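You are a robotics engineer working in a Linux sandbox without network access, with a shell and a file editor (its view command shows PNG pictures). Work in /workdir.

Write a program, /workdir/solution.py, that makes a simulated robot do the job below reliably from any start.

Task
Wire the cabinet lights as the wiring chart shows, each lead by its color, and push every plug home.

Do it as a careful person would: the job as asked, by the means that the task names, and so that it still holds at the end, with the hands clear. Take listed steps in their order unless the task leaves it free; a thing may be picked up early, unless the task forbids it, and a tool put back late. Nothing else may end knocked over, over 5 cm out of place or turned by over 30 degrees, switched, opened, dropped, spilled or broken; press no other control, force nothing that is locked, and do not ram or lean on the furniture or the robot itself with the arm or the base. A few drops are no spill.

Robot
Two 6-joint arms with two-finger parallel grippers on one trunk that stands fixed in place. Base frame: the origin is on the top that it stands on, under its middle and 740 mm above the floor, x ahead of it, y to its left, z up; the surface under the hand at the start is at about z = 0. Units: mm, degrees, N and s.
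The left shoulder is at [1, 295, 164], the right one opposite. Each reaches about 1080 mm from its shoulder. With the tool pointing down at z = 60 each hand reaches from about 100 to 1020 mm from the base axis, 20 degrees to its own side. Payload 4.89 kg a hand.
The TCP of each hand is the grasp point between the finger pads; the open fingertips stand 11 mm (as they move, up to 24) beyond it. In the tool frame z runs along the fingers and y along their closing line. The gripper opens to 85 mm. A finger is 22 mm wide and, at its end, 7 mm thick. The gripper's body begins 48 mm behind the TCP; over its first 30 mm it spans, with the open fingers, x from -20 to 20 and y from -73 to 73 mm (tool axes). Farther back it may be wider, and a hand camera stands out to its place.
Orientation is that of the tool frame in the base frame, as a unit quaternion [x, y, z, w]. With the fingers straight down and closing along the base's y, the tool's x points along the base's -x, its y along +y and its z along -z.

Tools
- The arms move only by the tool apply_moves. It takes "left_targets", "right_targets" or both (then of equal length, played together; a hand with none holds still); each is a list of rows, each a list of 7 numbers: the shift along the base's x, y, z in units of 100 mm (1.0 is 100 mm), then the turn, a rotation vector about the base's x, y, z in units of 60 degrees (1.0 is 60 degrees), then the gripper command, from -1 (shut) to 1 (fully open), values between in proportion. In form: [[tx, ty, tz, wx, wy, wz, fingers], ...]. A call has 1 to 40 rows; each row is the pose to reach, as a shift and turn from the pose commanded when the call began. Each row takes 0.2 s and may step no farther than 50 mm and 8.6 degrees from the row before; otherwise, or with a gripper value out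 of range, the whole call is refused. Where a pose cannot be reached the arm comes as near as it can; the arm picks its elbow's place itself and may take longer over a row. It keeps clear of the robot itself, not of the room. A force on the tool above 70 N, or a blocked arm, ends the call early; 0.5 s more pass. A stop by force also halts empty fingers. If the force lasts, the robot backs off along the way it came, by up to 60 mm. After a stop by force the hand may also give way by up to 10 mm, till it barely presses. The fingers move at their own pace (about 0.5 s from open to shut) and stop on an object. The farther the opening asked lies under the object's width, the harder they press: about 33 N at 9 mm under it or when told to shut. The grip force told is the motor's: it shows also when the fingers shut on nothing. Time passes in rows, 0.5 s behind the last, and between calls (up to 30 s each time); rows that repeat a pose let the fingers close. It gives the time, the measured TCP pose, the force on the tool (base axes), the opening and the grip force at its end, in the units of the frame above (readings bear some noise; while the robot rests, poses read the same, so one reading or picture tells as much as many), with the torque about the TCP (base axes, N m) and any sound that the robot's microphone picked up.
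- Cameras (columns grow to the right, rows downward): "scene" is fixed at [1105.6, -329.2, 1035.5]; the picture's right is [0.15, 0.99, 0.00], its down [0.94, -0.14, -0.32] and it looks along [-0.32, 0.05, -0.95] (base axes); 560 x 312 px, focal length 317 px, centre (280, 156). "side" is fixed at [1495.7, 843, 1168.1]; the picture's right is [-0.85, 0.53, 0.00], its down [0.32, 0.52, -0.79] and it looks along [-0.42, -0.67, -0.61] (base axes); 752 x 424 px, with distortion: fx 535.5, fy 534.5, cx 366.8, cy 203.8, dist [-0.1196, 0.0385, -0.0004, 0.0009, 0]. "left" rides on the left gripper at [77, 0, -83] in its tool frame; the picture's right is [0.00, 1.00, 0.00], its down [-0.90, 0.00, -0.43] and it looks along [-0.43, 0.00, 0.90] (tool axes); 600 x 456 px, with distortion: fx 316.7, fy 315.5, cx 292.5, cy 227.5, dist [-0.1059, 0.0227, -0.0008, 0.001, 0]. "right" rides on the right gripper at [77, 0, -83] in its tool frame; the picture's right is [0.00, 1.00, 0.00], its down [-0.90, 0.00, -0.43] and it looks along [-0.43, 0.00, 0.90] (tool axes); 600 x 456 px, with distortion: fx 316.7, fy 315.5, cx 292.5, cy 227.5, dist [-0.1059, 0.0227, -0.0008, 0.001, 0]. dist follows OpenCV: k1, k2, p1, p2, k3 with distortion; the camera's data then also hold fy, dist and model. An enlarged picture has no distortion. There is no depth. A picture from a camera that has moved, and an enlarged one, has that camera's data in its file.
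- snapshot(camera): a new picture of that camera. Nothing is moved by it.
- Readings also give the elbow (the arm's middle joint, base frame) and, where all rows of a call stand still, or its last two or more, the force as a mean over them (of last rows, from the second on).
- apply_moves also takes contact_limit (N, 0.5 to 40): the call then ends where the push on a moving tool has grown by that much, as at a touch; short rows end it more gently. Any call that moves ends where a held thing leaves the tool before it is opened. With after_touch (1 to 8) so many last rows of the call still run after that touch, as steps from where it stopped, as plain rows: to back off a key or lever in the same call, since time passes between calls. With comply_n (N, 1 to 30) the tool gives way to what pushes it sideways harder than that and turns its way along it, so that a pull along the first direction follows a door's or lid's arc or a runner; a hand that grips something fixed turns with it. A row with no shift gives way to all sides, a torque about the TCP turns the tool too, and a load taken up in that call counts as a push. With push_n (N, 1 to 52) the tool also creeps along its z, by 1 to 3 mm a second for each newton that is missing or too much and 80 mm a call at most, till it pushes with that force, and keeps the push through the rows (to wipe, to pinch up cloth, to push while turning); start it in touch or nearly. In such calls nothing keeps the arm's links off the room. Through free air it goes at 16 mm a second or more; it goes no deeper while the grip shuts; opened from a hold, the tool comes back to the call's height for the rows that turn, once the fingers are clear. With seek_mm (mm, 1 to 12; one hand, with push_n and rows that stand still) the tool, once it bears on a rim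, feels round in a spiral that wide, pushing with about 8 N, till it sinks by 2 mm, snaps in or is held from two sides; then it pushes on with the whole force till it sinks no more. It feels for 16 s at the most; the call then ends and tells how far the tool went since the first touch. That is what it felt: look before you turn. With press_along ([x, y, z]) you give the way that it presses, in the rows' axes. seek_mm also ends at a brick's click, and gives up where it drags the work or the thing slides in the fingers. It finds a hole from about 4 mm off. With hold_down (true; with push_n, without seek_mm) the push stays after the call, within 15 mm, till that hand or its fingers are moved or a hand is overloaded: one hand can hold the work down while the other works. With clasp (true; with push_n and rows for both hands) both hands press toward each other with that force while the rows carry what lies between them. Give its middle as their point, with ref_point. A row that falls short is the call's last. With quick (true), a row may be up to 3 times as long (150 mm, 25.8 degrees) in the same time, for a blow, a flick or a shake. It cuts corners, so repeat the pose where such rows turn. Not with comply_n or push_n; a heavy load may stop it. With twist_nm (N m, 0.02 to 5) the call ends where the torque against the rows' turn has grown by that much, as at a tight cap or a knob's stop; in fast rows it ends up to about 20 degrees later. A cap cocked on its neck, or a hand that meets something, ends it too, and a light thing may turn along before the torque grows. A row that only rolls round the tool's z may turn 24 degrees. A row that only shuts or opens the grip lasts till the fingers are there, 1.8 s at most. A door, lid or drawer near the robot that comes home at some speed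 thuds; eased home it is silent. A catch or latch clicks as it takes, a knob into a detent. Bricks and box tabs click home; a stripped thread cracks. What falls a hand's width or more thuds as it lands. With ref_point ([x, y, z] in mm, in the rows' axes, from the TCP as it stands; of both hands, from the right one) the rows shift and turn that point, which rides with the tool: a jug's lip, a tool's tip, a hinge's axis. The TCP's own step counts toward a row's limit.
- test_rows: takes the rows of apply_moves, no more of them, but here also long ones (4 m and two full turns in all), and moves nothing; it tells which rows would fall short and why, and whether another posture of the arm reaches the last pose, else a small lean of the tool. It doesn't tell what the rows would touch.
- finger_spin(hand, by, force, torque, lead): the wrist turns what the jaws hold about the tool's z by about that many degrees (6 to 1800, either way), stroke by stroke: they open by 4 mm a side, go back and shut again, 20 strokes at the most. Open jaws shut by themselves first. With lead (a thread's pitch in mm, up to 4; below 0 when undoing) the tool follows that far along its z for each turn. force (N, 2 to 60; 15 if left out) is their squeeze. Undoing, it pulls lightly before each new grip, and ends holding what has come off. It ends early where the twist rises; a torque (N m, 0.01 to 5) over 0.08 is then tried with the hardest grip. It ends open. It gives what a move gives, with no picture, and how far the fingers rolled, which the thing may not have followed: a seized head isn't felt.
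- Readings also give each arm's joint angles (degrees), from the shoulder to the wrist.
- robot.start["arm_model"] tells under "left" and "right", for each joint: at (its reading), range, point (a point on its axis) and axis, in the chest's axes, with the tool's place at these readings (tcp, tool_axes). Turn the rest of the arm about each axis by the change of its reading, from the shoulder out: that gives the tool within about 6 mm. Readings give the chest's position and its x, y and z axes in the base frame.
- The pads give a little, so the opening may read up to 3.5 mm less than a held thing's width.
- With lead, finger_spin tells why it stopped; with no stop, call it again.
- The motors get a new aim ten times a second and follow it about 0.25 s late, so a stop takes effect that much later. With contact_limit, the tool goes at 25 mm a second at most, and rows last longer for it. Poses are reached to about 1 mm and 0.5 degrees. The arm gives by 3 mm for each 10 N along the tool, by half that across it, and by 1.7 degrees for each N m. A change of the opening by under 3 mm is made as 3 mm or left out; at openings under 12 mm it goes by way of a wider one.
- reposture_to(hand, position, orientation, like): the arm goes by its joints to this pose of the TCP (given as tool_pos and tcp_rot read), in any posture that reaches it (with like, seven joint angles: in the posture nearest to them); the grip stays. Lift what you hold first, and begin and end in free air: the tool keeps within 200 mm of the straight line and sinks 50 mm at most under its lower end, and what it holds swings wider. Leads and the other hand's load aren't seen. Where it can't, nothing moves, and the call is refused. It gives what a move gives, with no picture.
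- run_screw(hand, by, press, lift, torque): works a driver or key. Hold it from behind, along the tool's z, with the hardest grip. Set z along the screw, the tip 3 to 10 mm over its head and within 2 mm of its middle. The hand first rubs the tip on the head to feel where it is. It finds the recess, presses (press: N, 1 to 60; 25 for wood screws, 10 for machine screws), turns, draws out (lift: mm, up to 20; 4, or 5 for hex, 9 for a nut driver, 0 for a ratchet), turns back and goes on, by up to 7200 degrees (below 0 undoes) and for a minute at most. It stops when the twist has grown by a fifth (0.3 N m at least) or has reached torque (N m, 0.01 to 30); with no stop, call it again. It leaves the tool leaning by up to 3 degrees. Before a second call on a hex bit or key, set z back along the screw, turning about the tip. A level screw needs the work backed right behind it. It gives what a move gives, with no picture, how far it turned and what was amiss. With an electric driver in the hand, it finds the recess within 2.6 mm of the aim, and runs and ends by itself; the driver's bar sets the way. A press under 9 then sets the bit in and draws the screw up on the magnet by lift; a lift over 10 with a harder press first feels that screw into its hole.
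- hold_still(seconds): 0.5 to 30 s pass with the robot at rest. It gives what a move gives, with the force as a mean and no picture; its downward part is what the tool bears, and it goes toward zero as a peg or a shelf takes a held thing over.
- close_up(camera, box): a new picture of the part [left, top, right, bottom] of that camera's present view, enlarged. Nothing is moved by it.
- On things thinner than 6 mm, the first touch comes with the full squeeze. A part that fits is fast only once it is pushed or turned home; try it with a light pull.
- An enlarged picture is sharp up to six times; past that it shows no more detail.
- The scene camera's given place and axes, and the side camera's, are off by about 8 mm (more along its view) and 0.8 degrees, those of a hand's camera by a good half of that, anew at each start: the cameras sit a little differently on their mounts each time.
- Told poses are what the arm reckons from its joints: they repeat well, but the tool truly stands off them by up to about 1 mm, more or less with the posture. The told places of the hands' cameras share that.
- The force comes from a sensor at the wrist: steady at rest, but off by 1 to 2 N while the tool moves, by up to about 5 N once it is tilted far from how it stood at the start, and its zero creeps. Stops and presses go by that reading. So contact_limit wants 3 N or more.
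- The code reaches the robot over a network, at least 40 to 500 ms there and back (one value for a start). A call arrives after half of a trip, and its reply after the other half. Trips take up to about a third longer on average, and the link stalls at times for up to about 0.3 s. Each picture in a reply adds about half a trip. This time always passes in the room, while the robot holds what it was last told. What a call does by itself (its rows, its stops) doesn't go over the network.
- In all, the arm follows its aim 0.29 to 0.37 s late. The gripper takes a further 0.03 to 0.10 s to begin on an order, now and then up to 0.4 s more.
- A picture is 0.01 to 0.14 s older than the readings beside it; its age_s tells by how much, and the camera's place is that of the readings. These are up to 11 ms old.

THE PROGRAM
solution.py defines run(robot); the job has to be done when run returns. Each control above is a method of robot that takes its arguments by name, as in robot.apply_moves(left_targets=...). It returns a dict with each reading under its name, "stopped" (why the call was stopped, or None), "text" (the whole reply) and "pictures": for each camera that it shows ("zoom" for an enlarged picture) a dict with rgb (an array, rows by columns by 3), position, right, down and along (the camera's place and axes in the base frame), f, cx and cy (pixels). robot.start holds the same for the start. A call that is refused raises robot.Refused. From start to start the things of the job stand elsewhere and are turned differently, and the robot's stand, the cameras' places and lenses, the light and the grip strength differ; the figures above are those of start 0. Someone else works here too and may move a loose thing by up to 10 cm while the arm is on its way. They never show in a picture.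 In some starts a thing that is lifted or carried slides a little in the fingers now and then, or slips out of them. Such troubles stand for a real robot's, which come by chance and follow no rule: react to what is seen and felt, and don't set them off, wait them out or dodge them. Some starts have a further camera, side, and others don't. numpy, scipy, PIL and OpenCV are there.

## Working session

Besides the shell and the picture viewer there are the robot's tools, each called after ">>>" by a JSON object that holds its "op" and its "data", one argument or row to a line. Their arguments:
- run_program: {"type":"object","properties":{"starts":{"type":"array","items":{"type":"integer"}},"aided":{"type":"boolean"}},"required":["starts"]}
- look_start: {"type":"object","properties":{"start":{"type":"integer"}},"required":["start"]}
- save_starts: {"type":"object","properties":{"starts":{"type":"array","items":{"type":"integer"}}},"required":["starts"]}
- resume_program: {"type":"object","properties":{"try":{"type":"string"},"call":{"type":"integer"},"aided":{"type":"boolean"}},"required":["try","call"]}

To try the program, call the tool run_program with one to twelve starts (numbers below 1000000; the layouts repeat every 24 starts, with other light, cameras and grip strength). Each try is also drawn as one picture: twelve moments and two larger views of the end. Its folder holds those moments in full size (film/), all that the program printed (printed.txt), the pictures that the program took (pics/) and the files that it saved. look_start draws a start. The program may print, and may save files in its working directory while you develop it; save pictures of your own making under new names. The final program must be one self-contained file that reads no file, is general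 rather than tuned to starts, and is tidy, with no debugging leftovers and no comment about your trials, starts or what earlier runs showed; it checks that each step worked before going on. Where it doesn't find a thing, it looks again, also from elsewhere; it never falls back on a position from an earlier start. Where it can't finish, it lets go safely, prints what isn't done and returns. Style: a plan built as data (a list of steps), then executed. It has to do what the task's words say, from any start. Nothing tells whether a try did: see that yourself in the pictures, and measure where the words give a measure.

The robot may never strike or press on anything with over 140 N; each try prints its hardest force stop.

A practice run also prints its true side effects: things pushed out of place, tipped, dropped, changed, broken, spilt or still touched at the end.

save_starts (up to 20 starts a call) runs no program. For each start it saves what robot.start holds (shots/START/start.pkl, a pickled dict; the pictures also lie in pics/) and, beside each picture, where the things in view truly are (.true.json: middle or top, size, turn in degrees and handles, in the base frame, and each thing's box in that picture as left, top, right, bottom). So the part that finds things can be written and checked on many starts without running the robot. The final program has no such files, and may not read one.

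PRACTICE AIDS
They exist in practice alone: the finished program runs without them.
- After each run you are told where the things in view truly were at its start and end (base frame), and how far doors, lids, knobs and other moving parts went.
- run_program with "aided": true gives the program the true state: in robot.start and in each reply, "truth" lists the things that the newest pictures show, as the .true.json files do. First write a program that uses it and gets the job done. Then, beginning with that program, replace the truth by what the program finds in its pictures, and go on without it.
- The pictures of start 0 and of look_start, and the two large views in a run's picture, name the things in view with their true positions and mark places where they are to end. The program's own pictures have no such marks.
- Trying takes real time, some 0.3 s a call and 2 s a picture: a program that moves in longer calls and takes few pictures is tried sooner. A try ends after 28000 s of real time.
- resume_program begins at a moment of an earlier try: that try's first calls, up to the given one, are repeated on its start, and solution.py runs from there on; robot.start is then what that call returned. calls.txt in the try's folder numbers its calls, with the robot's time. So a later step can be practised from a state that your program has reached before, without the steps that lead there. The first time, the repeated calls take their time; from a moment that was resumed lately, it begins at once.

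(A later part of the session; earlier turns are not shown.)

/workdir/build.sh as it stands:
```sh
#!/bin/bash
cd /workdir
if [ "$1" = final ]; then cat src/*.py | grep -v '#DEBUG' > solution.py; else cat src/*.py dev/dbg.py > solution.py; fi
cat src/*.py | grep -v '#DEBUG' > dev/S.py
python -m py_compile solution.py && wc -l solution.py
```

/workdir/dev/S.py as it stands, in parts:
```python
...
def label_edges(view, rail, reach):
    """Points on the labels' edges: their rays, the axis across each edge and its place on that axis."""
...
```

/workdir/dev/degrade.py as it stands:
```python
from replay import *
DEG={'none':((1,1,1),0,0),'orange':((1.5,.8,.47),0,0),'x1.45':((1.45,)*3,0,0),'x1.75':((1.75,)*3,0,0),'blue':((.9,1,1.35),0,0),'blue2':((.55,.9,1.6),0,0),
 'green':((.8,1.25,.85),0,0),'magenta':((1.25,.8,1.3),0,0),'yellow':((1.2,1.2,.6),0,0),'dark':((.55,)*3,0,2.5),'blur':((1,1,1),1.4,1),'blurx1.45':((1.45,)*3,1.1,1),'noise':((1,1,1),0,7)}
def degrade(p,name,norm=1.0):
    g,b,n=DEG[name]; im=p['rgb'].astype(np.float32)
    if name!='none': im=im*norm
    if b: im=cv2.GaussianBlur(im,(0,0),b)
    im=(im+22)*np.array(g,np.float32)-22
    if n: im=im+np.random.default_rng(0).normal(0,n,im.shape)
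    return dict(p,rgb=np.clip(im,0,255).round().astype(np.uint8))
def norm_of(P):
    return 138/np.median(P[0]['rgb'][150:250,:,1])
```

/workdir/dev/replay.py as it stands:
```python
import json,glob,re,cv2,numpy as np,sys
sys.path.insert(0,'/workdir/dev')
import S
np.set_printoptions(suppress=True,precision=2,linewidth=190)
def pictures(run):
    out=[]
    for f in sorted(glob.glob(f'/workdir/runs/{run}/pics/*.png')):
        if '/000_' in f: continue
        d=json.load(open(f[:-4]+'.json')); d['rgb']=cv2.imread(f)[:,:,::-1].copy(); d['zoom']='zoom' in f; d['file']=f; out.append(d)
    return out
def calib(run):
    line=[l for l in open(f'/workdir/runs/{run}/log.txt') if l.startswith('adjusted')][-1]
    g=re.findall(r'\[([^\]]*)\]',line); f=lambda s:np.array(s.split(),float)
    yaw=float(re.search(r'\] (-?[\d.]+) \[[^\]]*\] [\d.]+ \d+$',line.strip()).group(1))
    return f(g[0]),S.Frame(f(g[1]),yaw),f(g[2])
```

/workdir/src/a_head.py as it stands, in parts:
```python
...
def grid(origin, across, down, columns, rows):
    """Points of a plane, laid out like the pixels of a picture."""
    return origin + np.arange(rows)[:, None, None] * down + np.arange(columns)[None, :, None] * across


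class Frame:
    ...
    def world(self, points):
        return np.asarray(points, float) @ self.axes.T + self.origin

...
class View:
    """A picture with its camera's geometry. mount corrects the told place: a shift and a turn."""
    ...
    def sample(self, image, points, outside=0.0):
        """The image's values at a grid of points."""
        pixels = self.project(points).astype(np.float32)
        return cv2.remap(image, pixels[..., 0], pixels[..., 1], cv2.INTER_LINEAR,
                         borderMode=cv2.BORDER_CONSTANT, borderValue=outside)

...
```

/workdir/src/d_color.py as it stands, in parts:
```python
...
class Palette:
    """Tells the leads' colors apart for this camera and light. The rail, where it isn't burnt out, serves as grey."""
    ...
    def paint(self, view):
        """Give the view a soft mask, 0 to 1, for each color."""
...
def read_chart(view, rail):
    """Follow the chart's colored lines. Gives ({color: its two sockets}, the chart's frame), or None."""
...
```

```bash
cd /workdir && ./build.sh && cd dev && nproc && (for r in 014_start36 014_start41 014_start44; do python t9.py all $r > o_$r.txt 2>&1 & done; wait; cat o_014*.txt | cut -c1-170; rm o_014*.txt)
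```

```text
1232 solution.py
2
014_start36
  none       rail 0.78 by 0.26 chart ok [ 411. -513.] -1.0 holes [4, 5, 5] rail [ 692.32 -575.47] sock [-730.27 -556.31 -239.94]
  orange     rail 0.76 by 0.35 chart ok [ 412. -513.] -1.0 holes [4, 5, 5] rail [ 692.32 -575.46] sock [-730.25 -556.29 -239.93]
  x1.45      rail 0.75 by 0.25 chart ok [ 412. -513.] -1.0 holes [4, 5, 5] rail [ 692.32 -575.44] sock [-730.3  -556.28 -239.93]
  x1.75      rail 0.00  TROUBLE the dimmer's labels can't be made out
  blue       rail 0.77 by 0.24 chart ok [ 411. -513.] -1.0 holes [4, 5, 5] rail [ 692.32 -575.47] sock [-730.29 -556.31 -239.95]
  blue2      rail 0.77 by 0.23 chart NONE holes [4, 5, 5] rail [ 692.33 -575.46] sock [-730.31 -556.3  -239.94]
  green      rail 0.77 by 0.27 chart NONE holes [4, 5, 5] rail [ 692.32 -575.47] sock [-730.29 -556.31 -239.94]
  magenta    rail 0.77 by 0.23 chart NONE holes [4, 5, 5] rail [ 692.32 -575.47] sock [-730.26 -556.3  -239.94]
  yellow     rail 0.77 by 0.31 chart NONE holes [4, 5, 5] rail [ 692.32 -575.46] sock [-730.28 -556.31 -239.94]
  dark       rail 0.77 by 0.28 chart ok [ 411. -513.] -1.0 holes [4, 5, 5] rail [ 692.36 -575.45] sock [-730.2  -556.36 -240.01]
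  blur       rail 0.73 by 0.27 chart ok [ 413. -513.] -1.0 holes [4, 5, 3] rail [ 692.31 -575.46] sock [-730.34 -556.35 -239.98]
  blurx1.45  rail 0.00  TROUBLE the dimmer's labels can't be made out
  noise      rail 0.78 by 0.27 chart ok [ 412. -513.] -1.0 holes [4, 5, 5] rail [ 692.32 -575.47] sock [-730.29 -556.31 -239.96]
014_start41
  none       rail 0.81 by 0.26 chart ok [ 435. -450.] -14.0 holes [4, 5, 4] rail [ 741.26 -474.83] sock [-629.49 -455.51 -139.21]
  orange     rail 0.79 by 0.35 chart ok [ 435. -449.] -13.5 holes [4, 5, 4] rail [ 741.26 -474.81] sock [-629.51 -455.49 -139.19]
  x1.45      rail 0.77 by 0.24 chart ok [ 435. -450.] -14.0 holes [4, 5, 4] rail [ 741.27 -474.8 ] sock [-629.54 -455.5  -139.2 ]
  x1.75      rail 0.00  TROUBLE the dimmer's labels can't be made out
  blue       rail 0.80 by 0.23 chart ok [ 435. -450.] -14.0 holes [4, 5, 4] rail [ 741.26 -474.84] sock [-629.49 -455.5  -139.21]
  blue2      rail 0.79 by 0.21 chart NONE holes [4, 5, 5] rail [ 741.28 -474.82] sock [-629.48 -455.5  -139.26]
  green      rail 0.80 by 0.26 chart NONE holes [4, 5, 4] rail [ 741.26 -474.84] sock [-629.5 -455.5 -139.2]
  magenta    rail 0.80 by 0.22 chart NONE holes [4, 5, 4] rail [ 741.26 -474.83] sock [-629.5 -455.5 -139.2]
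  yellow     rail 0.80 by 0.30 chart ok [ 435. -450.] -14.0 holes [4, 5, 4] rail [ 741.26 -474.84] sock [-629.49 -455.5  -139.2 ]
  dark       rail 0.80 by 0.27 chart ok [ 435. -450.] -14.0 holes [4, 5, 5] rail [ 741.34 -474.78] sock [-629.45 -455.62 -139.38]
  blur       rail 0.75 by 0.26 chart ok [ 436. -450.] -14.0 holes [4, 5, 3] rail [ 741.23 -474.8 ] sock [-629.56 -455.55 -139.23]
  blurx1.45  rail 0.00  TROUBLE the dimmer's labels can't be made out
  noise      rail 0.81 by 0.26 chart ok [ 435. -450.] -13.5 holes [4, 5, 4] rail [ 741.25 -474.84] sock [-629.49 -455.48 -139.2 ]
014_start44
  none       rail 0.81 by 0.26 chart ok [ 324. -579.] -11.0 holes [4, 5, 3] rail [ 641.44 -574.47] sock [-729.19 -555.42 -239.3 ]
  orange     rail 0.79 by 0.33 chart ok [ 325. -579.] -11.0 holes [4, 5, 3] rail [ 641.44 -574.45] sock [-729.23 -555.38 -239.25]
  x1.45      rail 0.77 by 0.24 chart ok [ 326. -579.] -11.0 holes [4, 5, 3] rail [ 641.45 -574.42] sock [-729.26 -555.38 -239.26]
  x1.75      rail 0.00  TROUBLE the dimmer's labels can't be made out
  blue       rail 0.80 by 0.23 chart ok [ 324. -578.] -10.5 holes [4, 5, 3] rail [ 641.46 -574.45] sock [-729.21 -555.41 -239.3 ]
  blue2      rail 0.79 by 0.22 chart ok [ 325. -579.] -10.5 holes [4, 5, 3] rail [ 641.45 -574.44] sock [-729.22 -555.39 -239.28]
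  green      rail 0.80 by 0.26 chart NONE holes [4, 5, 3] rail [ 641.46 -574.45] sock [-729.21 -555.42 -239.3 ]
  magenta    rail 0.80 by 0.22 chart ok [ 323. -578.] -10.5 holes [4, 5, 3] rail [ 641.46 -574.44] sock [-729.22 -555.41 -239.29]
  yellow     rail 0.80 by 0.29 chart NONE holes [4, 5, 3] rail [ 641.46 -574.44] sock [-729.22 -555.41 -239.29]
  dark       rail 0.80 by 0.26 chart ok [ 324. -579.] -11.0 holes [4, 5, 3] rail [ 641.47 -574.44] sock [-729.19 -555.5  -239.37]
  blur       rail 0.76 by 0.25 chart ok [ 325. -579.] -11.0 holes [4, 5, 3] rail [ 641.44 -574.44] sock [-729.23 -555.46 -239.34]
  blurx1.45  rail 0.00  TROUBLE the dimmer's labels can't be made out
  noise      rail 0.81 by 0.25 chart ok [ 324. -579.] -11.0 holes [4, 5, 3] rail [ 641.45 -574.46] sock [-729.17 -555.45 -239.32]
```

>>> {"op": "run_program", "data": {
  "starts": [51,60,89,19,72,69,138,20]
}}

```text
start 51: the program ran to its end; ended at 310 s after 124 calls; force stops 0; side effects: none; picture: runs/020_start51/film.png
truly, at the start (base frame, mm): red light lead middle [810.0, -732.0, 3.0]; red plug middle [691.0, -717.0, 7.0], turned 59.0 degrees; red plug middle [740.0, -635.0, 7.0], turned 59.0 degrees; yellow light lead middle [825.0, -463.0, 3.0]; yellow plug middle [712.0, -503.0, 7.0], turned 86.0 degrees; yellow plug middle [719.0, -407.0, 7.0], turned 86.0 degrees; blue light lead middle [890.0, -224.0, 3.0]; blue plug middle [809.0, -312.0, 7.0], turned 114.0 degrees; blue plug middle [770.0, -225.0, 7.0], turned 114.0 degrees; green light lead middle [857.0, -83.0, 3.0]; green plug middle [740.0, -110.0, 7.0], turned 79.0 degrees; green plug middle [758.0, -15.0, 7.0], turned 79.0 degrees; contents label middle [610.0, 145.0, 75.0], turned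 90.0 degrees; label feeder middle [584.0, 145.0, 38.0], turned 90.0 degrees; shelf pin tub middle [705.0, 85.0, 17.0], turned 90.0 degrees; wiring chart middle [403.0, -491.0, 133.0], turned 89.0 degrees
truly, at the end (base frame, mm): red light lead middle [762.0, -629.0, 18.0]; red plug middle [654.0, -680.0, 36.0], turned 90.0 degrees; red plug middle [654.0, -582.0, 36.0], turned 90.0 degrees; yellow light lead middle [742.0, -414.0, 17.0]; yellow plug middle [654.0, -544.0, 36.0], turned 90.0 degrees; yellow plug middle [654.0, -285.0, 36.0], turned 90.0 degrees; blue light lead middle [761.0, -444.0, 17.0]; blue plug middle [654.0, -506.0, 36.0], turned 90.0 degrees; blue plug middle [655.0, -380.0, 35.0], turned 90.0 degrees; green light lead middle [738.0, -330.0, 21.0]; green plug middle [655.0, -468.0, 35.0], turned 91.0 degrees; green plug middle [654.0, -190.0, 36.0], turned 90.0 degrees; shelf pin tub middle [705.0, 85.0, 17.0], turned 90.0 degrees; bumper box middle [780.0, 85.0, 10.0], turned 88.0 degrees; wiring chart middle [403.0, -491.0, 133.0], turned 89.0 degrees; hinge box middle [855.0, 85.0, 20.0], turned 88.0 degrees
Plan: yellow lead into RANGE; yellow lead into 1; red lead into IN; red lead into SUPPLY; blue lead into 2; blue lead into SINK; green lead into 3; green lead into PANTRY
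All plugs are home.
time 309.3 calls 124

start 60: the program ran to its end; ended at 257 s after 120 calls; force stops 0; side effects: none; picture: runs/020_start60/film.png
truly, at the start (base frame, mm): red light lead middle [836.0, -777.0, 3.0]; red plug middle [718.0, -760.0, 7.0], turned 58.0 degrees; red plug middle [768.0, -678.0, 7.0], turned 58.0 degrees; yellow light lead middle [830.0, -545.0, 3.0]; yellow plug middle [711.0, -559.0, 7.0], turned 73.0 degrees; yellow plug middle [739.0, -467.0, 7.0], turned 73.0 degrees; blue light lead middle [939.0, -347.0, 3.0]; blue plug middle [823.0, -376.0, 7.0], turned 80.0 degrees; blue plug middle [839.0, -281.0, 7.0], turned 80.0 degrees; green light lead middle [911.0, -102.0, 3.0]; green plug middle [795.0, -133.0, 7.0], turned 81.0 degrees; green plug middle [810.0, -38.0, 7.0], turned 81.0 degrees; wiring chart middle [463.0, -512.0, 133.0], turned 89.0 degrees; contents label middle [660.0, 95.0, 75.0], turned 90.0 degrees; label feeder middle [634.0, 95.0, 38.0], turned 90.0 degrees
truly, at the end (base frame, mm): red light lead middle [813.0, -679.0, 18.0]; red plug middle [705.0, -730.0, 36.0], turned 90.0 degrees; red plug middle [705.0, -632.0, 36.0], turned 90.0 degrees; yellow light lead middle [792.0, -464.0, 17.0]; yellow plug middle [705.0, -594.0, 36.0], turned 90.0 degrees; yellow plug middle [704.0, -335.0, 36.0], turned 90.0 degrees; blue light lead middle [811.0, -494.0, 18.0]; blue plug middle [704.0, -556.0, 36.0], turned 90.0 degrees; blue plug middle [704.0, -430.0, 36.0], turned 90.0 degrees; green light lead middle [788.0, -380.0, 23.0]; green plug middle [705.0, -518.0, 36.0], turned 90.0 degrees; green plug middle [704.0, -240.0, 36.0], turned 90.0 degrees; wiring chart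 middle [463.0, -512.0, 133.0], turned 89.0 degrees; shelf pin tub middle [755.0, 35.0, 17.0], turned 90.0 degrees; bumper box middle [830.0, 35.0, 10.0], turned 88.0 degrees; carton leaflet middle [476.0, 445.0, 133.0], turned 90.0 degrees
Plan: yellow lead into RANGE; yellow lead into 1; red lead into IN; red lead into SUPPLY; blue lead into 2; blue lead into SINK; green lead into 3; green lead into PANTRY
All plugs are home.
time 256.7 calls 120

start 89: the program ran to its end; ended at 282 s after 122 calls; force stops 0; side effects: none; picture: runs/020_start89/film.png
truly, at the start (base frame, mm): red light lead middle [973.0, -428.0, 3.0]; red plug middle [879.0, -498.0, 7.0], turned 98.0 degrees; red plug middle [853.0, -406.0, 7.0], turned 103.0 degrees; yellow light lead middle [972.0, -424.0, 6.0]; yellow plug middle [835.0, -448.0, 7.0], turned 82.0 degrees; yellow plug middle [898.0, -353.0, 11.0], turned 84.0 degrees; blue light lead middle [900.0, -297.0, 3.0]; blue plug middle [782.0, -277.0, 7.0], turned 57.0 degrees; blue plug middle [835.0, -197.0, 7.0], turned 57.0 degrees; green light lead middle [857.0, 35.0, 3.0]; green plug middle [752.0, -24.0, 7.0], turned 96.0 degrees; green plug middle [743.0, 72.0, 7.0], turned 96.0 degrees; wiring chart middle [489.0, -461.0, 133.0], turned 76.0 degrees; contents label middle [710.0, 195.0, 75.0], turned 90.0 degrees; label feeder middle [684.0, 195.0, 38.0], turned 90.0 degrees; shelf pin tub middle [805.0, 135.0, 17.0], turned 90.0 degrees
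truly, at the end (base frame, mm): red light lead middle [849.0, -544.0, 18.0]; red plug middle [754.0, -630.0, 36.0], turned 90.0 degrees; red plug middle [755.0, -532.0, 35.0], turned 90.0 degrees; yellow light lead middle [839.0, -378.0, 25.0]; yellow plug middle [754.0, -494.0, 36.0], turned 90.0 degrees; yellow plug middle [754.0, -235.0, 36.0], turned 90.0 degrees; blue light lead middle [861.0, -392.0, 17.0]; blue plug middle [754.0, -456.0, 36.0], turned 90.0 degrees; blue plug middle [754.0, -330.0, 36.0], turned 90.0 degrees; green light lead middle [839.0, -280.0, 26.0]; green plug middle [754.0, -418.0, 36.0], turned 90.0 degrees; green plug middle [754.0, -140.0, 36.0], turned 90.0 degrees; shelf pin tub middle [805.0, 135.0, 17.0], turned 90.0 degrees; bumper box middle [880.0, 135.0, 10.0], turned 88.0 degrees; hinge box middle [955.0, 135.0, 20.0], turned 88.0 degrees; wiring chart middle [489.0, -461.0, 133.0], turned 76.0 degrees
Plan: red lead into SUPPLY; red lead into IN; yellow lead into 1; blue lead into 2; blue lead into SINK; yellow lead into RANGE; green lead into 3; green lead into PANTRY
All plugs are home.
time 282.1 calls 122

start 19: the program ran to its end; ended at 313 s after 125 calls; force stops 0; side effects: none; picture: runs/020_start19/film.png
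truly, at the start (base frame, mm): red light lead middle [961.0, -508.0, 3.0]; red plug middle [841.0, -513.0, 7.0], turned 69.0 degrees; red plug middle [876.0, -424.0, 7.0], turned 69.0 degrees; yellow light lead middle [891.0, -345.0, 3.0]; yellow plug middle [776.0, -378.0, 7.0], turned 82.0 degrees; yellow plug middle [788.0, -283.0, 7.0], turned 83.0 degrees; blue light lead middle [954.0, -159.0, 3.0]; blue plug middle [854.0, -226.0, 7.0], turned 100.0 degrees; blue plug middle [838.0, -131.0, 7.0], turned 100.0 degrees; green light lead middle [916.0, 73.0, 3.0]; green plug middle [830.0, -11.0, 7.0], turned 110.0 degrees; green plug middle [796.0, 79.0, 7.0], turned 110.0 degrees; wiring chart middle [491.0, -396.0, 133.0], turned 81.0 degrees; contents label middle [710.0, 245.0, 75.0], turned 90.0 degrees; label feeder middle [684.0, 245.0, 38.0], turned 90.0 degrees; shelf pin tub middle [805.0, 185.0, 17.0], turned 90.0 degrees
truly, at the end (base frame, mm): red light lead middle [863.0, -532.0, 18.0]; red plug middle [754.0, -580.0, 36.0], turned 90.0 degrees; red plug middle [754.0, -482.0, 36.0], turned 90.0 degrees; yellow light lead middle [842.0, -315.0, 16.0]; yellow plug middle [755.0, -444.0, 36.0], turned 90.0 degrees; yellow plug middle [755.0, -185.0, 35.0], turned 90.0 degrees; blue light lead middle [862.0, -343.0, 16.0]; blue plug middle [755.0, -406.0, 35.0], turned 90.0 degrees; blue plug middle [754.0, -280.0, 36.0], turned 90.0 degrees; green light lead middle [838.0, -230.0, 23.0]; green plug middle [754.0, -368.0, 36.0], turned 90.0 degrees; green plug middle [754.0, -90.0, 36.0], turned 90.0 degrees; shelf pin tub middle [805.0, 185.0, 17.0], turned 90.0 degrees; bumper box middle [880.0, 185.0, 10.0], turned 88.0 degrees; hinge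 box middle [955.0, 185.0, 20.0], turned 88.0 degrees; wiring chart middle [491.0, -396.0, 133.0], turned 81.0 degrees
Plan: red lead into SUPPLY; red lead into IN; yellow lead into RANGE; yellow lead into 1; blue lead into 2; blue lead into SINK; green lead into 3; green lead into PANTRY
All plugs are home.
time 312.6 calls 125

start 72: the program ran to its end; ended at 311 s after 124 calls; force stops 0; side effects: none; picture: runs/020_start72/film.png
truly, at the start (base frame, mm): red light lead middle [834.0, -633.0, 3.0]; red plug middle [714.0, -628.0, 7.0], turned 64.0 degrees; red plug middle [756.0, -542.0, 7.0], turned 64.0 degrees; yellow light lead middle [873.0, -419.0, 3.0]; yellow plug middle [754.0, -435.0, 7.0], turned 74.0 degrees; yellow plug middle [781.0, -342.0, 7.0], turned 74.0 degrees; blue light lead middle [916.0, -250.0, 3.0]; blue plug middle [798.0, -267.0, 7.0], turned 74.0 degrees; blue plug middle [824.0, -174.0, 7.0], turned 74.0 degrees; green light lead middle [844.0, 41.0, 3.0]; green plug middle [756.0, -38.0, 7.0], turned 109.0 degrees; green plug middle [723.0, 52.0, 7.0], turned 109.0 degrees; wiring chart middle [459.0, -456.0, 133.0], turned 86.0 degrees; contents label middle [660.0, 195.0, 75.0], turned 90.0 degrees; label feeder middle [634.0, 195.0, 38.0], turned 90.0 degrees; shelf pin tub middle [755.0, 135.0, 17.0], turned 90.0 degrees
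truly, at the end (base frame, mm): red light lead middle [813.0, -579.0, 18.0]; red plug middle [705.0, -630.0, 36.0], turned 90.0 degrees; red plug middle [704.0, -532.0, 36.0], turned 90.0 degrees; yellow light lead middle [792.0, -365.0, 17.0]; yellow plug middle [704.0, -494.0, 36.0], turned 90.0 degrees; yellow plug middle [704.0, -235.0, 36.0], turned 90.0 degrees; blue light lead middle [811.0, -394.0, 18.0]; blue plug middle [704.0, -456.0, 36.0], turned 90.0 degrees; blue plug middle [704.0, -330.0, 36.0], turned 90.0 degrees; green light lead middle [788.0, -280.0, 23.0]; green plug middle [704.0, -418.0, 36.0], turned 90.0 degrees; green plug middle [704.0, -140.0, 36.0], turned 90.0 degrees; shelf pin tub middle [755.0, 135.0, 17.0], turned 90.0 degrees; bumper box middle [830.0, 135.0, 10.0], turned 88.0 degrees; wiring chart middle [459.0, -456.0, 133.0], turned 86.0 degrees; hinge box middle [905.0, 135.0, 20.0], turned 88.0 degrees
Plan: red lead into IN; red lead into SUPPLY; yellow lead into RANGE; yellow lead into 1; blue lead into 2; blue lead into SINK; green lead into 3; green lead into PANTRY
All plugs are home.
time 310.5 calls 124

start 69: the program ran to its end; ended at 290 s after 124 calls; force stops 0; side effects: none; picture: runs/020_start69/film.png
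truly, at the start (base frame, mm): red light lead middle [864.0, -578.0, 3.0]; red plug middle [776.0, -660.0, 7.0], turned 109.0 degrees; red plug middle [745.0, -569.0, 7.0], turned 109.0 degrees; yellow light lead middle [924.0, -541.0, 4.0]; yellow plug middle [821.0, -603.0, 7.0], turned 99.0 degrees; yellow plug middle [810.0, -508.0, 7.0], turned 98.0 degrees; blue light lead middle [831.0, -273.0, 3.0]; blue plug middle [713.0, -292.0, 7.0], turned 75.0 degrees; blue plug middle [737.0, -199.0, 7.0], turned 75.0 degrees; green light lead middle [984.0, -103.0, -1.0]; green plug middle [881.0, -164.0, 7.0], turned 97.0 degrees; green plug middle [870.0, -68.0, 7.0], turned 97.0 degrees; wiring chart middle [447.0, -457.0, 133.0], turned 82.0 degrees; contents label middle [660.0, 145.0, 75.0], turned 90.0 degrees; label feeder middle [634.0, 145.0, 38.0], turned 90.0 degrees; shelf pin tub middle [755.0, 85.0, 17.0], turned 90.0 degrees
truly, at the end (base frame, mm): red light lead middle [813.0, -628.0, 18.0]; red plug middle [705.0, -680.0, 36.0], turned 90.0 degrees; red plug middle [705.0, -582.0, 36.0], turned 90.0 degrees; yellow light lead middle [793.0, -415.0, 21.0]; yellow plug middle [704.0, -544.0, 36.0], turned 90.0 degrees; yellow plug middle [704.0, -285.0, 36.0], turned 90.0 degrees; blue light lead middle [811.0, -440.0, 18.0]; blue plug middle [704.0, -506.0, 36.0], turned 90.0 degrees; blue plug middle [704.0, -380.0, 36.0], turned 90.0 degrees; green light lead middle [789.0, -330.0, 25.0]; green plug middle [704.0, -468.0, 36.0], turned 90.0 degrees; green plug middle [704.0, -190.0, 36.0], turned 90.0 degrees; wiring chart middle [447.0, -457.0, 133.0], turned 82.0 degrees; shelf pin tub middle [755.0, 85.0, 17.0], turned 90.0 degrees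; bumper box middle [830.0, 85.0, 10.0], turned 88.0 degrees; hinge box middle [905.0, 85.0, 20.0], turned 88.0 degrees
Plan: red lead into IN; yellow lead into 1; red lead into SUPPLY; blue lead into 2; blue lead into SINK; yellow lead into RANGE; green lead into 3; green lead into PANTRY
All plugs are home.
time 289.9 calls 124

start 138: the program ran to its end; ended at 258 s after 121 calls; force stops 0; side effects: none; picture: runs/020_start138/film.png
truly, at the start (base frame, mm): red light lead middle [954.0, -641.0, 3.0]; red plug middle [835.0, -660.0, 7.0], turned 75.0 degrees; red plug middle [859.0, -567.0, 7.0], turned 75.0 degrees; yellow light lead middle [896.0, -499.0, 3.0]; yellow plug middle [784.0, -543.0, 7.0], turned 88.0 degrees; yellow plug middle [787.0, -447.0, 7.0], turned 88.0 degrees; blue light lead middle [969.0, -308.0, 3.0]; blue plug middle [861.0, -361.0, 7.0], turned 93.0 degrees; blue plug middle [857.0, -265.0, 7.0], turned 93.0 degrees; green light lead middle [961.0, -60.0, 3.0]; green plug middle [867.0, -135.0, 7.0], turned 105.0 degrees; green plug middle [843.0, -42.0, 7.0], turned 105.0 degrees; wiring chart middle [497.0, -460.0, 133.0], turned 77.0 degrees; contents label middle [710.0, 145.0, 75.0], turned 90.0 degrees; label feeder middle [684.0, 145.0, 38.0], turned 90.0 degrees; shelf pin tub middle [805.0, 85.0, 17.0], turned 90.0 degrees
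truly, at the end (base frame, mm): red light lead middle [863.0, -632.0, 18.0]; red plug middle [755.0, -680.0, 36.0], turned 90.0 degrees; red plug middle [754.0, -582.0, 36.0], turned 90.0 degrees; yellow light lead middle [843.0, -414.0, 20.0]; yellow plug middle [755.0, -544.0, 36.0], turned 90.0 degrees; yellow plug middle [754.0, -285.0, 36.0], turned 90.0 degrees; blue light lead middle [861.0, -445.0, 17.0]; blue plug middle [754.0, -506.0, 36.0], turned 90.0 degrees; blue plug middle [754.0, -380.0, 36.0], turned 90.0 degrees; green light lead middle [838.0, -330.0, 23.0]; green plug middle [754.0, -468.0, 36.0], turned 90.0 degrees; green plug middle [754.0, -190.0, 36.0], turned 90.0 degrees; shelf pin tub middle [805.0, 85.0, 17.0], turned 90.0 degrees; wiring chart middle [497.0, -460.0, 133.0], turned 77.0 degrees; bumper box middle [880.0, 85.0, 10.0], turned 88.0 degrees; hinge box middle [955.0, 85.0, 20.0], turned 88.0 degrees
Plan: yellow lead into RANGE; yellow lead into 1; red lead into SUPPLY; red lead into IN; blue lead into 2; blue lead into SINK; green lead into 3; green lead into PANTRY
All plugs are home.
time 257.6 calls 121

start 20: the program ran to its end; ended at 277 s after 123 calls; force stops 0; side effects: none; picture: runs/020_start20/film.png
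truly, at the start (base frame, mm): red light lead middle [858.0, -657.0, 3.0]; red plug middle [742.0, -687.0, 7.0], turned 81.0 degrees; red plug middle [757.0, -592.0, 7.0], turned 81.0 degrees; yellow light lead middle [851.0, -518.0, 3.0]; yellow plug middle [734.0, -544.0, 7.0], turned 79.0 degrees; yellow plug middle [752.0, -450.0, 7.0], turned 79.0 degrees; blue light lead middle [916.0, -338.0, 1.0]; blue plug middle [803.0, -380.0, 7.0], turned 87.0 degrees; blue plug middle [809.0, -284.0, 7.0], turned 87.0 degrees; green light lead middle [927.0, -174.0, 0.0]; green plug middle [823.0, -232.0, 7.0], turned 95.0 degrees; green plug middle [814.0, -136.0, 7.0], turned 95.0 degrees; contents label middle [610.0, 95.0, 75.0], turned 90.0 degrees; label feeder middle [584.0, 95.0, 38.0], turned 90.0 degrees; shelf pin tub middle [705.0, 35.0, 17.0], turned 90.0 degrees; touch-up paint jar middle [705.0, 145.0, 21.0], turned 90.0 degrees
truly, at the end (base frame, mm): red light lead middle [762.0, -682.0, 18.0]; red plug middle [654.0, -730.0, 36.0], turned 90.0 degrees; red plug middle [654.0, -632.0, 36.0], turned 90.0 degrees; yellow light lead middle [743.0, -465.0, 20.0]; yellow plug middle [654.0, -594.0, 36.0], turned 91.0 degrees; yellow plug middle [654.0, -335.0, 36.0], turned 90.0 degrees; blue light lead middle [761.0, -494.0, 17.0]; blue plug middle [654.0, -556.0, 36.0], turned 90.0 degrees; blue plug middle [654.0, -430.0, 36.0], turned 90.0 degrees; green light lead middle [738.0, -380.0, 23.0]; green plug middle [654.0, -518.0, 36.0], turned 90.0 degrees; green plug middle [654.0, -240.0, 36.0], turned 90.0 degrees; shelf pin tub middle [705.0, 35.0, 17.0], turned 90.0 degrees; bumper box middle [780.0, 35.0, 10.0], turned 88.0 degrees; carton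 leaflet middle [434.0, 442.0, 133.0], turned 92.0 degrees; hinge box middle [855.0, 35.0, 20.0], turned 88.0 degrees
Plan: red lead into SUPPLY; red lead into IN; yellow lead into RANGE; yellow lead into 1; blue lead into 2; blue lead into SINK; green lead into 3; green lead into PANTRY
All plugs are home.
time 276.5 calls 123
```

```bash
cd /workdir/dev; cat t10.py casts.py; for s in 51 60 89 19 72 69 138 20; do echo == $s; grep -E 'TROUBLE|^rail|^holes|^chart|seek' ../runs/020_start$s/log.txt | cut -c1-150; grep inspect ../runs/020_start$s/log.txt | awk '{printf "%s/%s ", $3, $5} END {print ""}'; grep held: ../runs/020_start$s/log.txt | sed 's/.*match //' | awk '{printf "%s ", $1} END {print ""}'; done
```

```text
from degrade import *
run=sys.argv[1]; P=pictures(run); m,rail,_=calib(run)
V=[S.View(p,m) for p in P]; pal=S.Palette(V[0],rail); print(pal.__dict__)
def show(v):
    pal.paint(v); c=v.colors
    mask=np.clip(c['red'][...,None]*[255,0,0]+c['yellow'][...,None]*[255,255,0]+c['blue'][...,None]*[60,60,255]+c['green'][...,None]*[0,255,0],0,255)
    return np.vstack([np.clip(v.rgb*pal.gain*0.85,0,255),mask])
cv2.imwrite('t.png',np.hstack([show(V[int(k)]) for k in sys.argv[2:]]).astype(np.uint8)[:,:,::-1])
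import cv2,numpy as np,glob,sys,os
np.set_printoptions(suppress=True,precision=2,linewidth=170)
picks=[]
for cam in ('right','left','scene','side'):
    rows=[]
    for s in sorted(int(p.split('/')[1]) for p in glob.glob('shots/*')):
        f=f'shots/{s}/pics/000_{cam}.png'
        if not os.path.exists(f): continue
        im=cv2.imread(f)[:,:,::-1].astype(np.float32)
        m=np.median(im.reshape(-1,3),axis=0); g=im.mean(2)
        noise=np.percentile(np.abs(g-cv2.GaussianBlur(g,(0,0),1.5)),50)
        e1=np.percentile(np.hypot(*np.gradient(g)),99.5); e2=np.percentile(np.hypot(*np.gradient(cv2.GaussianBlur(g,(0,0),2))),99.5)
        rows.append([s,m.mean(),m[0]/m[1],m[2]/m[1],(im.max(2)>250).mean(),noise,e1/e2])
    A=np.array(rows); print(cam,len(A)); print(np.percentile(A[:,1:],[0,2,10,50,90,98,100],axis=0).T)
    for k in (1,2,3,5,6):
        for i in (A[:,k].argmin(),A[:,k].argmax()):
            if (k,i)!=(5,A[:,5].argmin()) and not (k==6 and i==A[:,6].argmax()): picks.append((cam,int(A[i,0]),k))
seen=[];ims=[]
for cam,s,k in picks:
    if (cam,s) in seen or cam in('scene','side') and k in (5,6): continue
    seen.append((cam,s)); im=cv2.resize(cv2.imread(f'shots/{s}/pics/000_{cam}.png'),(240,170),interpolation=cv2.INTER_AREA)
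    cv2.putText(im,f'{cam}{s}/{k}',(60,164),0,0.55,(255,255,255),2); ims.append(im)
while len(ims)%6: ims.append(ims[0]*0)
cv2.imwrite('dev/t.png',np.vstack([np.hstack(ims[k:k+6]) for k in range(0,len(ims),6)]))
== 51
rail 0.8180434107780457 [ 640.9 -523.1    0. ] 0.0
chart {'red': [0, 1], 'yellow': [2, 6], 'blue': [3, 5], 'green': [4, 7]} [ 351.11 -489.84    0.  ] -1.0994317060294534
holes [4, 5, 3] [-155.34  -56.87  -18.96   18.94   57.15  145.62  240.65  334.92]
seek 8.67033363005337
  #102 t 263.1 r pos [ 661.9 -467.2   54. ] [ 1.1 -3.3 -0.7] err [-5.1  0.7 -1. ] F [ 1.  -1.3 -0.3] open 14.0 j4 106.3 {'push_n': 10, 'seek_mm': 6}  
-0.91/0.94 -0.47/0.91 -0.14/0.89 -0.92/0.96 -0.26/0.96 -0.17/0.95 0.12/0.9 -0.06/0.97 
0.951/0.954 0.928/0.936 0.974/0.979 0.953/0.972 0.939/0.945 0.949/0.963 0.882/0.898 0.972/0.975 
== 60
rail 0.751020610332489 [ 691.9 -570.9    0. ] 0.0
chart {'red': [0, 1], 'yellow': [2, 6], 'blue': [3, 5], 'green': [4, 7]} [ 410.06 -510.27    0.  ] -1.0425994967423906
holes [4, 5, 3] [-155.    -56.74  -18.75   19.25   57.24  145.74  240.51  335.  ]
-1.2/0.92 -0.68/0.88 -0.6/0.91 -1.19/0.95 -1.17/0.98 -1.15/0.96 -0.42/0.91 -0.57/0.98 
0.969/0.974 0.967/0.972 0.971/0.978 0.963/0.978 0.968/0.975 0.961/0.967 0.970/0.976 0.973/0.975 
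== 89
rail 0.7785572409629822 [ 735.2 -472.8    0. ] 0.0
chart {'red': [0, 1], 'yellow': [2, 6], 'blue': [3, 5], 'green': [4, 7]} [ 437.21 -451.69    0.  ] -13.926424526572914
holes [4, 5, 3] [-154.38  -56.63  -18.71   19.26   57.22  145.17  239.99  335.26]
-0.68/0.93 0.11/0.89 -0.19/0.9 -0.85/0.95 -0.83/0.98 -0.87/0.96 -0.01/0.88 -0.76/0.98 
0.934/0.948 0.937/0.965 0.954/0.958 0.957/0.964 0.957/0.961 0.947/0.941 0.960/0.965 0.931/0.937 
== 19
rail 0.7948220372200012 [ 740.1 -423.9    0. ] 0.0
chart {'red': [0, 1], 'yellow': [2, 6], 'blue': [3, 5], 'green': [4, 7]} [ 438.25 -387.23    0.  ] -9.001566311934276
holes [4, 5, 3] [-154.39  -56.64  -18.68   19.24   57.16  145.44  240.72  335.61]
-0.48/0.93 0.03/0.89 -0.2/0.9 0.14/0.93 -0.65/0.98 -0.76/0.96 0.1/0.9 -0.87/0.97 
0.961/0.974 0.962/0.976 0.883/0.887 0.957/0.960 0.894/0.919 0.973/0.976 0.961/0.963 0.959/0.964 
== 72
rail 0.794784426689148 [ 689.1 -476.1    0. ] 0.0
chart {'red': [0, 1], 'yellow': [2, 6], 'blue': [3, 5], 'green': [4, 7]} [ 404.36 -453.84    0.  ] -3.9256862577408
holes [4, 5, 3] [-154.83  -56.72  -18.75   19.23   57.31  145.36  240.45  335.5 ]
-0.99/0.93 -0.41/0.89 -0.37/0.9 -1.06/0.95 -1.22/0.98 -0.88/0.96 0.02/0.88 -0.76/0.98 
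0.954/0.967 0.951/0.956 0.969/0.972 0.926/0.928 0.963/0.969 0.966/0.968 0.960/0.964 0.961/0.964 
== 69
rail 0.7746644020080566 [ 693.1 -525.     0. ] 0.0
chart {'red': [0, 1], 'yellow': [2, 6], 'blue': [3, 5], 'green': [4, 7]} [ 392.42 -452.58    0.  ] -8.083848621854399
holes [4, 5, 4] [-154.5   -56.46  -18.77   19.12   57.27  145.99  241.13  335.48]
-0.94/0.94 -0.35/0.91 -0.44/0.9 -0.94/0.96 -0.88/0.98 -0.91/0.97 -0.11/0.9 -0.49/0.97 
0.942/0.950 0.944/0.944 0.944/0.950 0.958/0.952 0.956/0.955 0.949/0.949 0.956/0.950 0.950/0.945 
== 138
rail 0.8491708040237427 [ 739.9 -534.9    0. ] 0.0
chart {'red': [0, 1], 'yellow': [2, 6], 'blue': [3, 5], 'green': [4, 7]} [ 447.72 -454.26    0.  ] -12.994866440920495
holes [4, 5, 5] [-154.75  -56.47  -18.58   18.87   57.2   145.17  240.09  334.69]
-0.52/0.94 -0.42/0.91 -0.05/0.92 -0.77/0.96 -0.81/0.97 -0.84/0.97 -0.3/0.91 -0.8/0.97 
0.961/0.964 0.958/0.964 0.950/0.950 0.964/0.968 0.974/0.974 0.973/0.979 0.975/0.976 0.969/0.974 
== 20
rail 0.8076395988464355 [ 644. -580.    0.] 0.0
chart {'red': [0, 1], 'yellow': [2, 6], 'blue': [3, 5], 'green': [4, 7]} [ 324.47 -581.09    0.  ] -10.47946711632266
holes [4, 5, 5] [-154.33  -56.43  -18.6    18.89   57.12  145.68  240.82  335.19]
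-0.89/0.93 -0.52/0.9 -0.38/0.91 -0.85/0.95 -0.96/0.97 -0.53/0.96 -0.01/0.91 -0.44/0.97 
0.954/0.972 0.954/0.973 0.947/0.951 0.954/0.961 0.957/0.962 0.952/0.966 0.969/0.978 0.955/0.965 
```

```bash
cd /workdir/dev; cat > t11.py <<'E'
from degrade import *
run=sys.argv[1]; P=pictures(run); m,rail,_=calib(run); n=norm_of(P)
ims=[]
for name in sys.argv[2].split(','):
    V=[S.View(degrade(p,name,n),m) for p in P[:2]]; pal=S.Palette(V[0],rail); v=pal.paint(V[1]); c=v.colors
    print(name,pal.__dict__,S.read_chart(v,rail) is not None)
    mask=np.clip(c['red'][...,None]*[255,0,0]+c['yellow'][...,None]*[255,255,0]+c['blue'][...,None]*[60,60,255]+c['green'][...,None]*[0,255,0],0,255)
    ims.append(np.vstack([v.rgb[:300],mask[:300]]))
cv2.imwrite('t.png',np.hstack(ims).astype(np.uint8)[:,:,::-1])
E
python t11.py 014_start36 green,yellow,magenta; cd ..; python dev/casts.py >/dev/null 2>&1 && cp dev/t.png dev/t2.png; python dev/casts.py; cd dev; python t11.py 014_start36 green,yellow,magenta >/dev/null
```

```text
green {'gain': array([1.62, 1.  , 1.75], dtype=float32), 'bench_yellow': 0.2740517258644104} False
yellow {'gain': array([0.97, 1.  , 2.59], dtype=float32), 'bench_yellow': 0.3056018352508545} False
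magenta {'gain': array([0.58, 1.  , 0.64], dtype=float32), 'bench_yellow': 0.23393729329109192} False
right 104
[[107.   107.71 116.67 130.67 143.33 155.19 172.33]
 [  1.16   1.2    1.22   1.26   1.3    1.37   2.13]
 [  0.45   0.62   0.64   0.67   0.71   0.72   0.74]
 [  0.     0.     0.     0.     0.04   0.18   0.3 ]
 [  0.58   0.64   0.76   1.21   1.95   2.29   2.36]
 [  1.96   2.03   2.19   2.79   3.5    3.77   4.11]]
left 104
[[100.67 113.69 121.87 134.   151.37 158.49 193.  ]
 [  1.17   1.21   1.23   1.26   1.3    1.34   1.5 ]
 [  0.57   0.62   0.64   0.66   0.68   0.69   0.82]
 [  0.     0.     0.     0.01   0.03   0.04   0.45]
 [  0.54   0.61   0.71   1.07   1.64   1.81   1.94]
 [  1.76   1.81   2.07   2.56   3.09   3.39   3.71]]
scene 104
[[108.33 116.08 121.17 133.5  148.23 160.11 194.33]
 [  1.15   1.21   1.24   1.28   1.32   1.34   1.34]
 [  0.62   0.63   0.64   0.66   0.69   0.7    0.7 ]
 [  0.     0.     0.     0.01   0.04   0.21   0.47]
 [  1.04   1.05   1.22   1.63   2.06   2.28   2.7 ]
 [  2.8    2.87   2.96   4.09   5.1    5.23   5.35]]
side 104
[[ 90.33 106.71 113.1  124.67 137.67 145.67 204.  ]
 [  1.18   1.23   1.25   1.3    1.32   1.35   1.37]
 [  0.62   0.63   0.64   0.66   0.68   0.69   0.72]
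 [  0.     0.     0.     0.     0.01   0.04   0.66]
 [  0.98   1.02   1.17   1.5    2.09   2.43   2.63]
 [  2.46   2.59   2.79   3.49   4.08   4.35   4.72]]
```

View /workdir/dev/t.png

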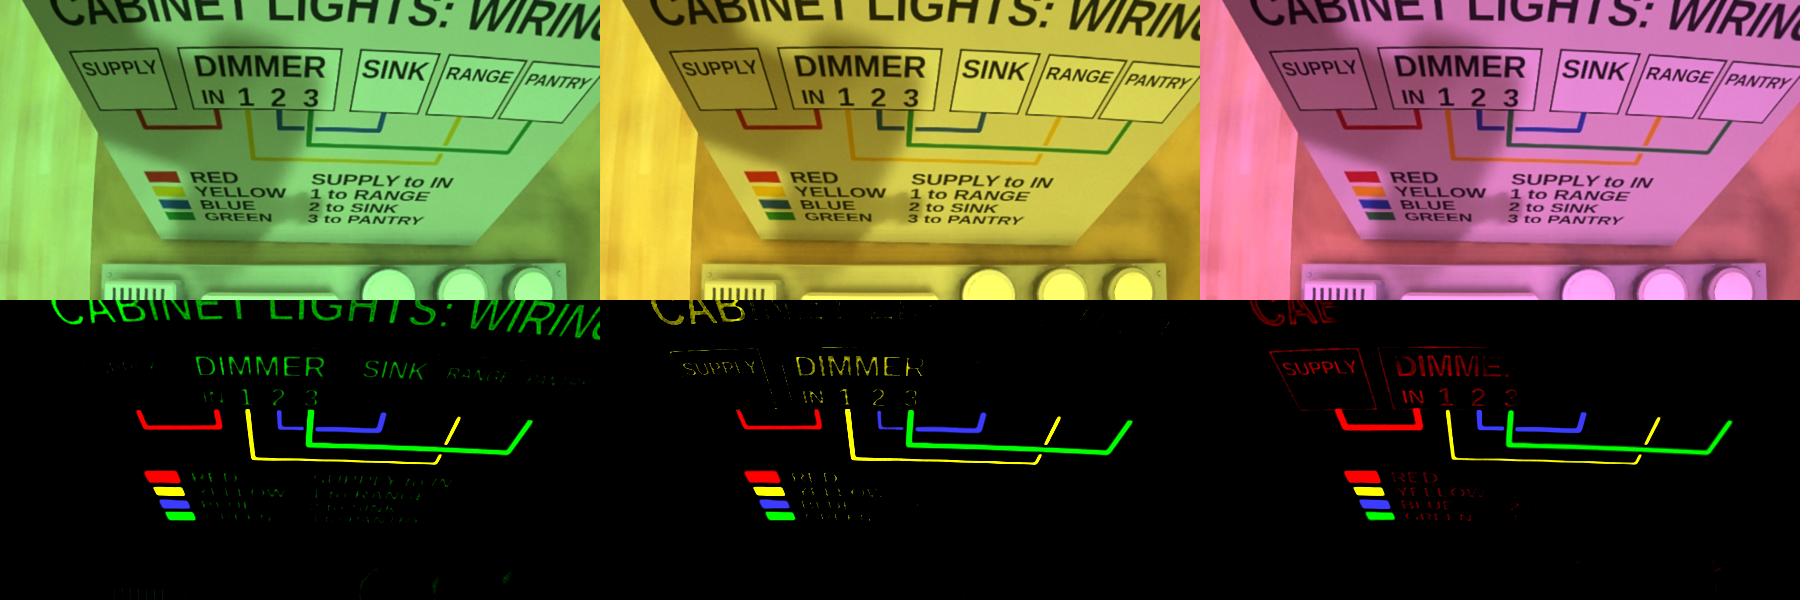

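View /workdir/dev/t2.png

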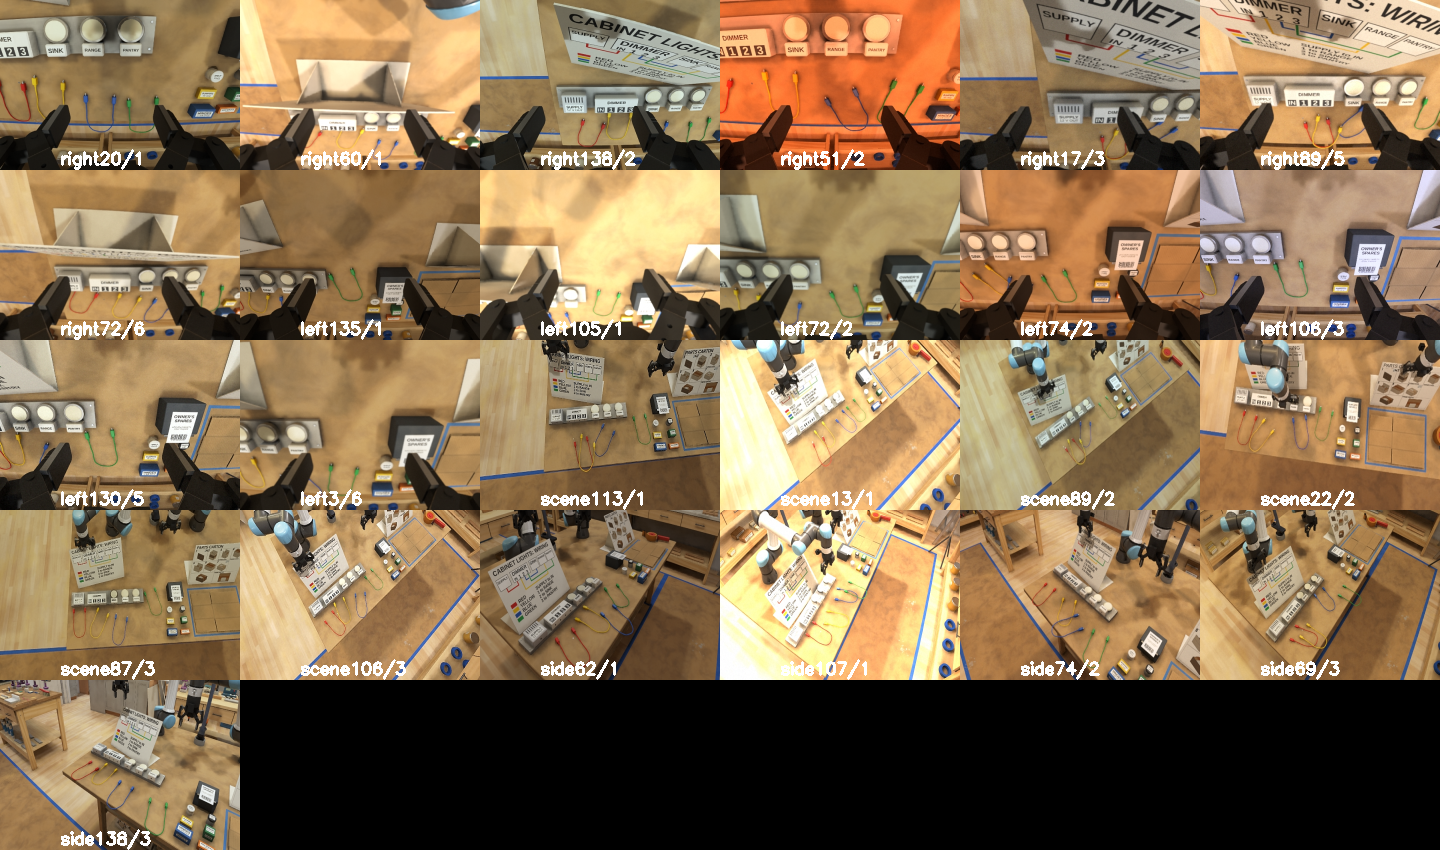

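```bash
cd /workdir/dev; cat > t12.py <<'E'
from degrade import *
run=sys.argv[1]; P=pictures(run); m,rail,_=calib(run); n=norm_of(P); print(n)
ims=[]
for name in sys.argv[2].split(','):
    V=[S.View(degrade(p,name,n),m) for p in P[:6]]
    row=[]
    for v in V:
        inner=np.log(cv2.GaussianBlur(v.grey,(0,0),0.7)+10)
        pattern=np.ones((34,158),np.float32)
        for k in range(4): pattern[4:30,8+38*k:36+38*k]=0
        pts=S.grid(rail.world([S.LABEL_U-16.5,-78.5,S.RAIL_TOP]),rail.axes[:,1],rail.axes[:,0],158,34)
        flat=cv2.morphologyEx(v.sample(inner,pts,4.0),cv2.MORPH_OPEN,np.ones((1,7),np.uint8))
        e=S.label_edges(v,rail,3)
        row.append('%.2f/%.3f/%d'%(cv2.matchTemplate(flat,pattern,cv2.TM_CCOEFF_NORMED)[0,0],cv2.matchTemplate(flat,pattern,cv2.TM_CCOEFF)[0,0]/pattern.size,0 if e is None else len(e[1])))
    print('%-10s'%name,*row)
    ims.append(np.hstack([V[0].rgb[:300],V[1].rgb[:300],V[3].rgb[:300]]))
cv2.imwrite('t.png',np.vstack(ims[-2:]).astype(np.uint8)[:,:,::-1])
E
python t12.py 020_start60 none; python t12.py 020_start89 none;  python t12.py 020_start72 none; python t12.py 014_start36 none,x1.45,blur,x1.75,blurx1.45
```

```text
0.8214285714285714
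none       0.76/0.115/62 0.78/0.121/64 0.83/0.208/64 0.40/0.119/47 0.76/0.144/64 0.12/0.022/0
0.8518518518518519
none       0.79/0.125/64 0.80/0.129/64 0.83/0.225/64 0.39/0.117/44 0.74/0.165/64 0.13/0.027/0
1.0952380952380953
none       0.80/0.129/64 0.80/0.129/64 0.81/0.213/64 0.43/0.124/43 0.73/0.161/64 0.13/0.024/0
0.9078947368421053
none       0.81/0.154/64 0.82/0.152/64 0.86/0.226/64 0.44/0.129/41 0.80/0.171/64 0.14/0.030/0
x1.45      0.78/0.107/64 0.80/0.110/64 0.86/0.202/64 0.33/0.105/41 0.79/0.137/64 0.14/0.026/0
blur       0.76/0.102/54 0.76/0.102/54 0.82/0.188/64 0.40/0.107/41 0.75/0.129/59 0.14/0.028/0
x1.75      0.74/0.075/57 0.77/0.077/55 0.86/0.168/64 0.24/0.079/41 0.77/0.103/63 0.13/0.022/0
blurx1.45  0.69/0.078/48 0.72/0.082/48 0.83/0.181/64 0.28/0.092/41 0.73/0.112/57 0.14/0.026/0
```

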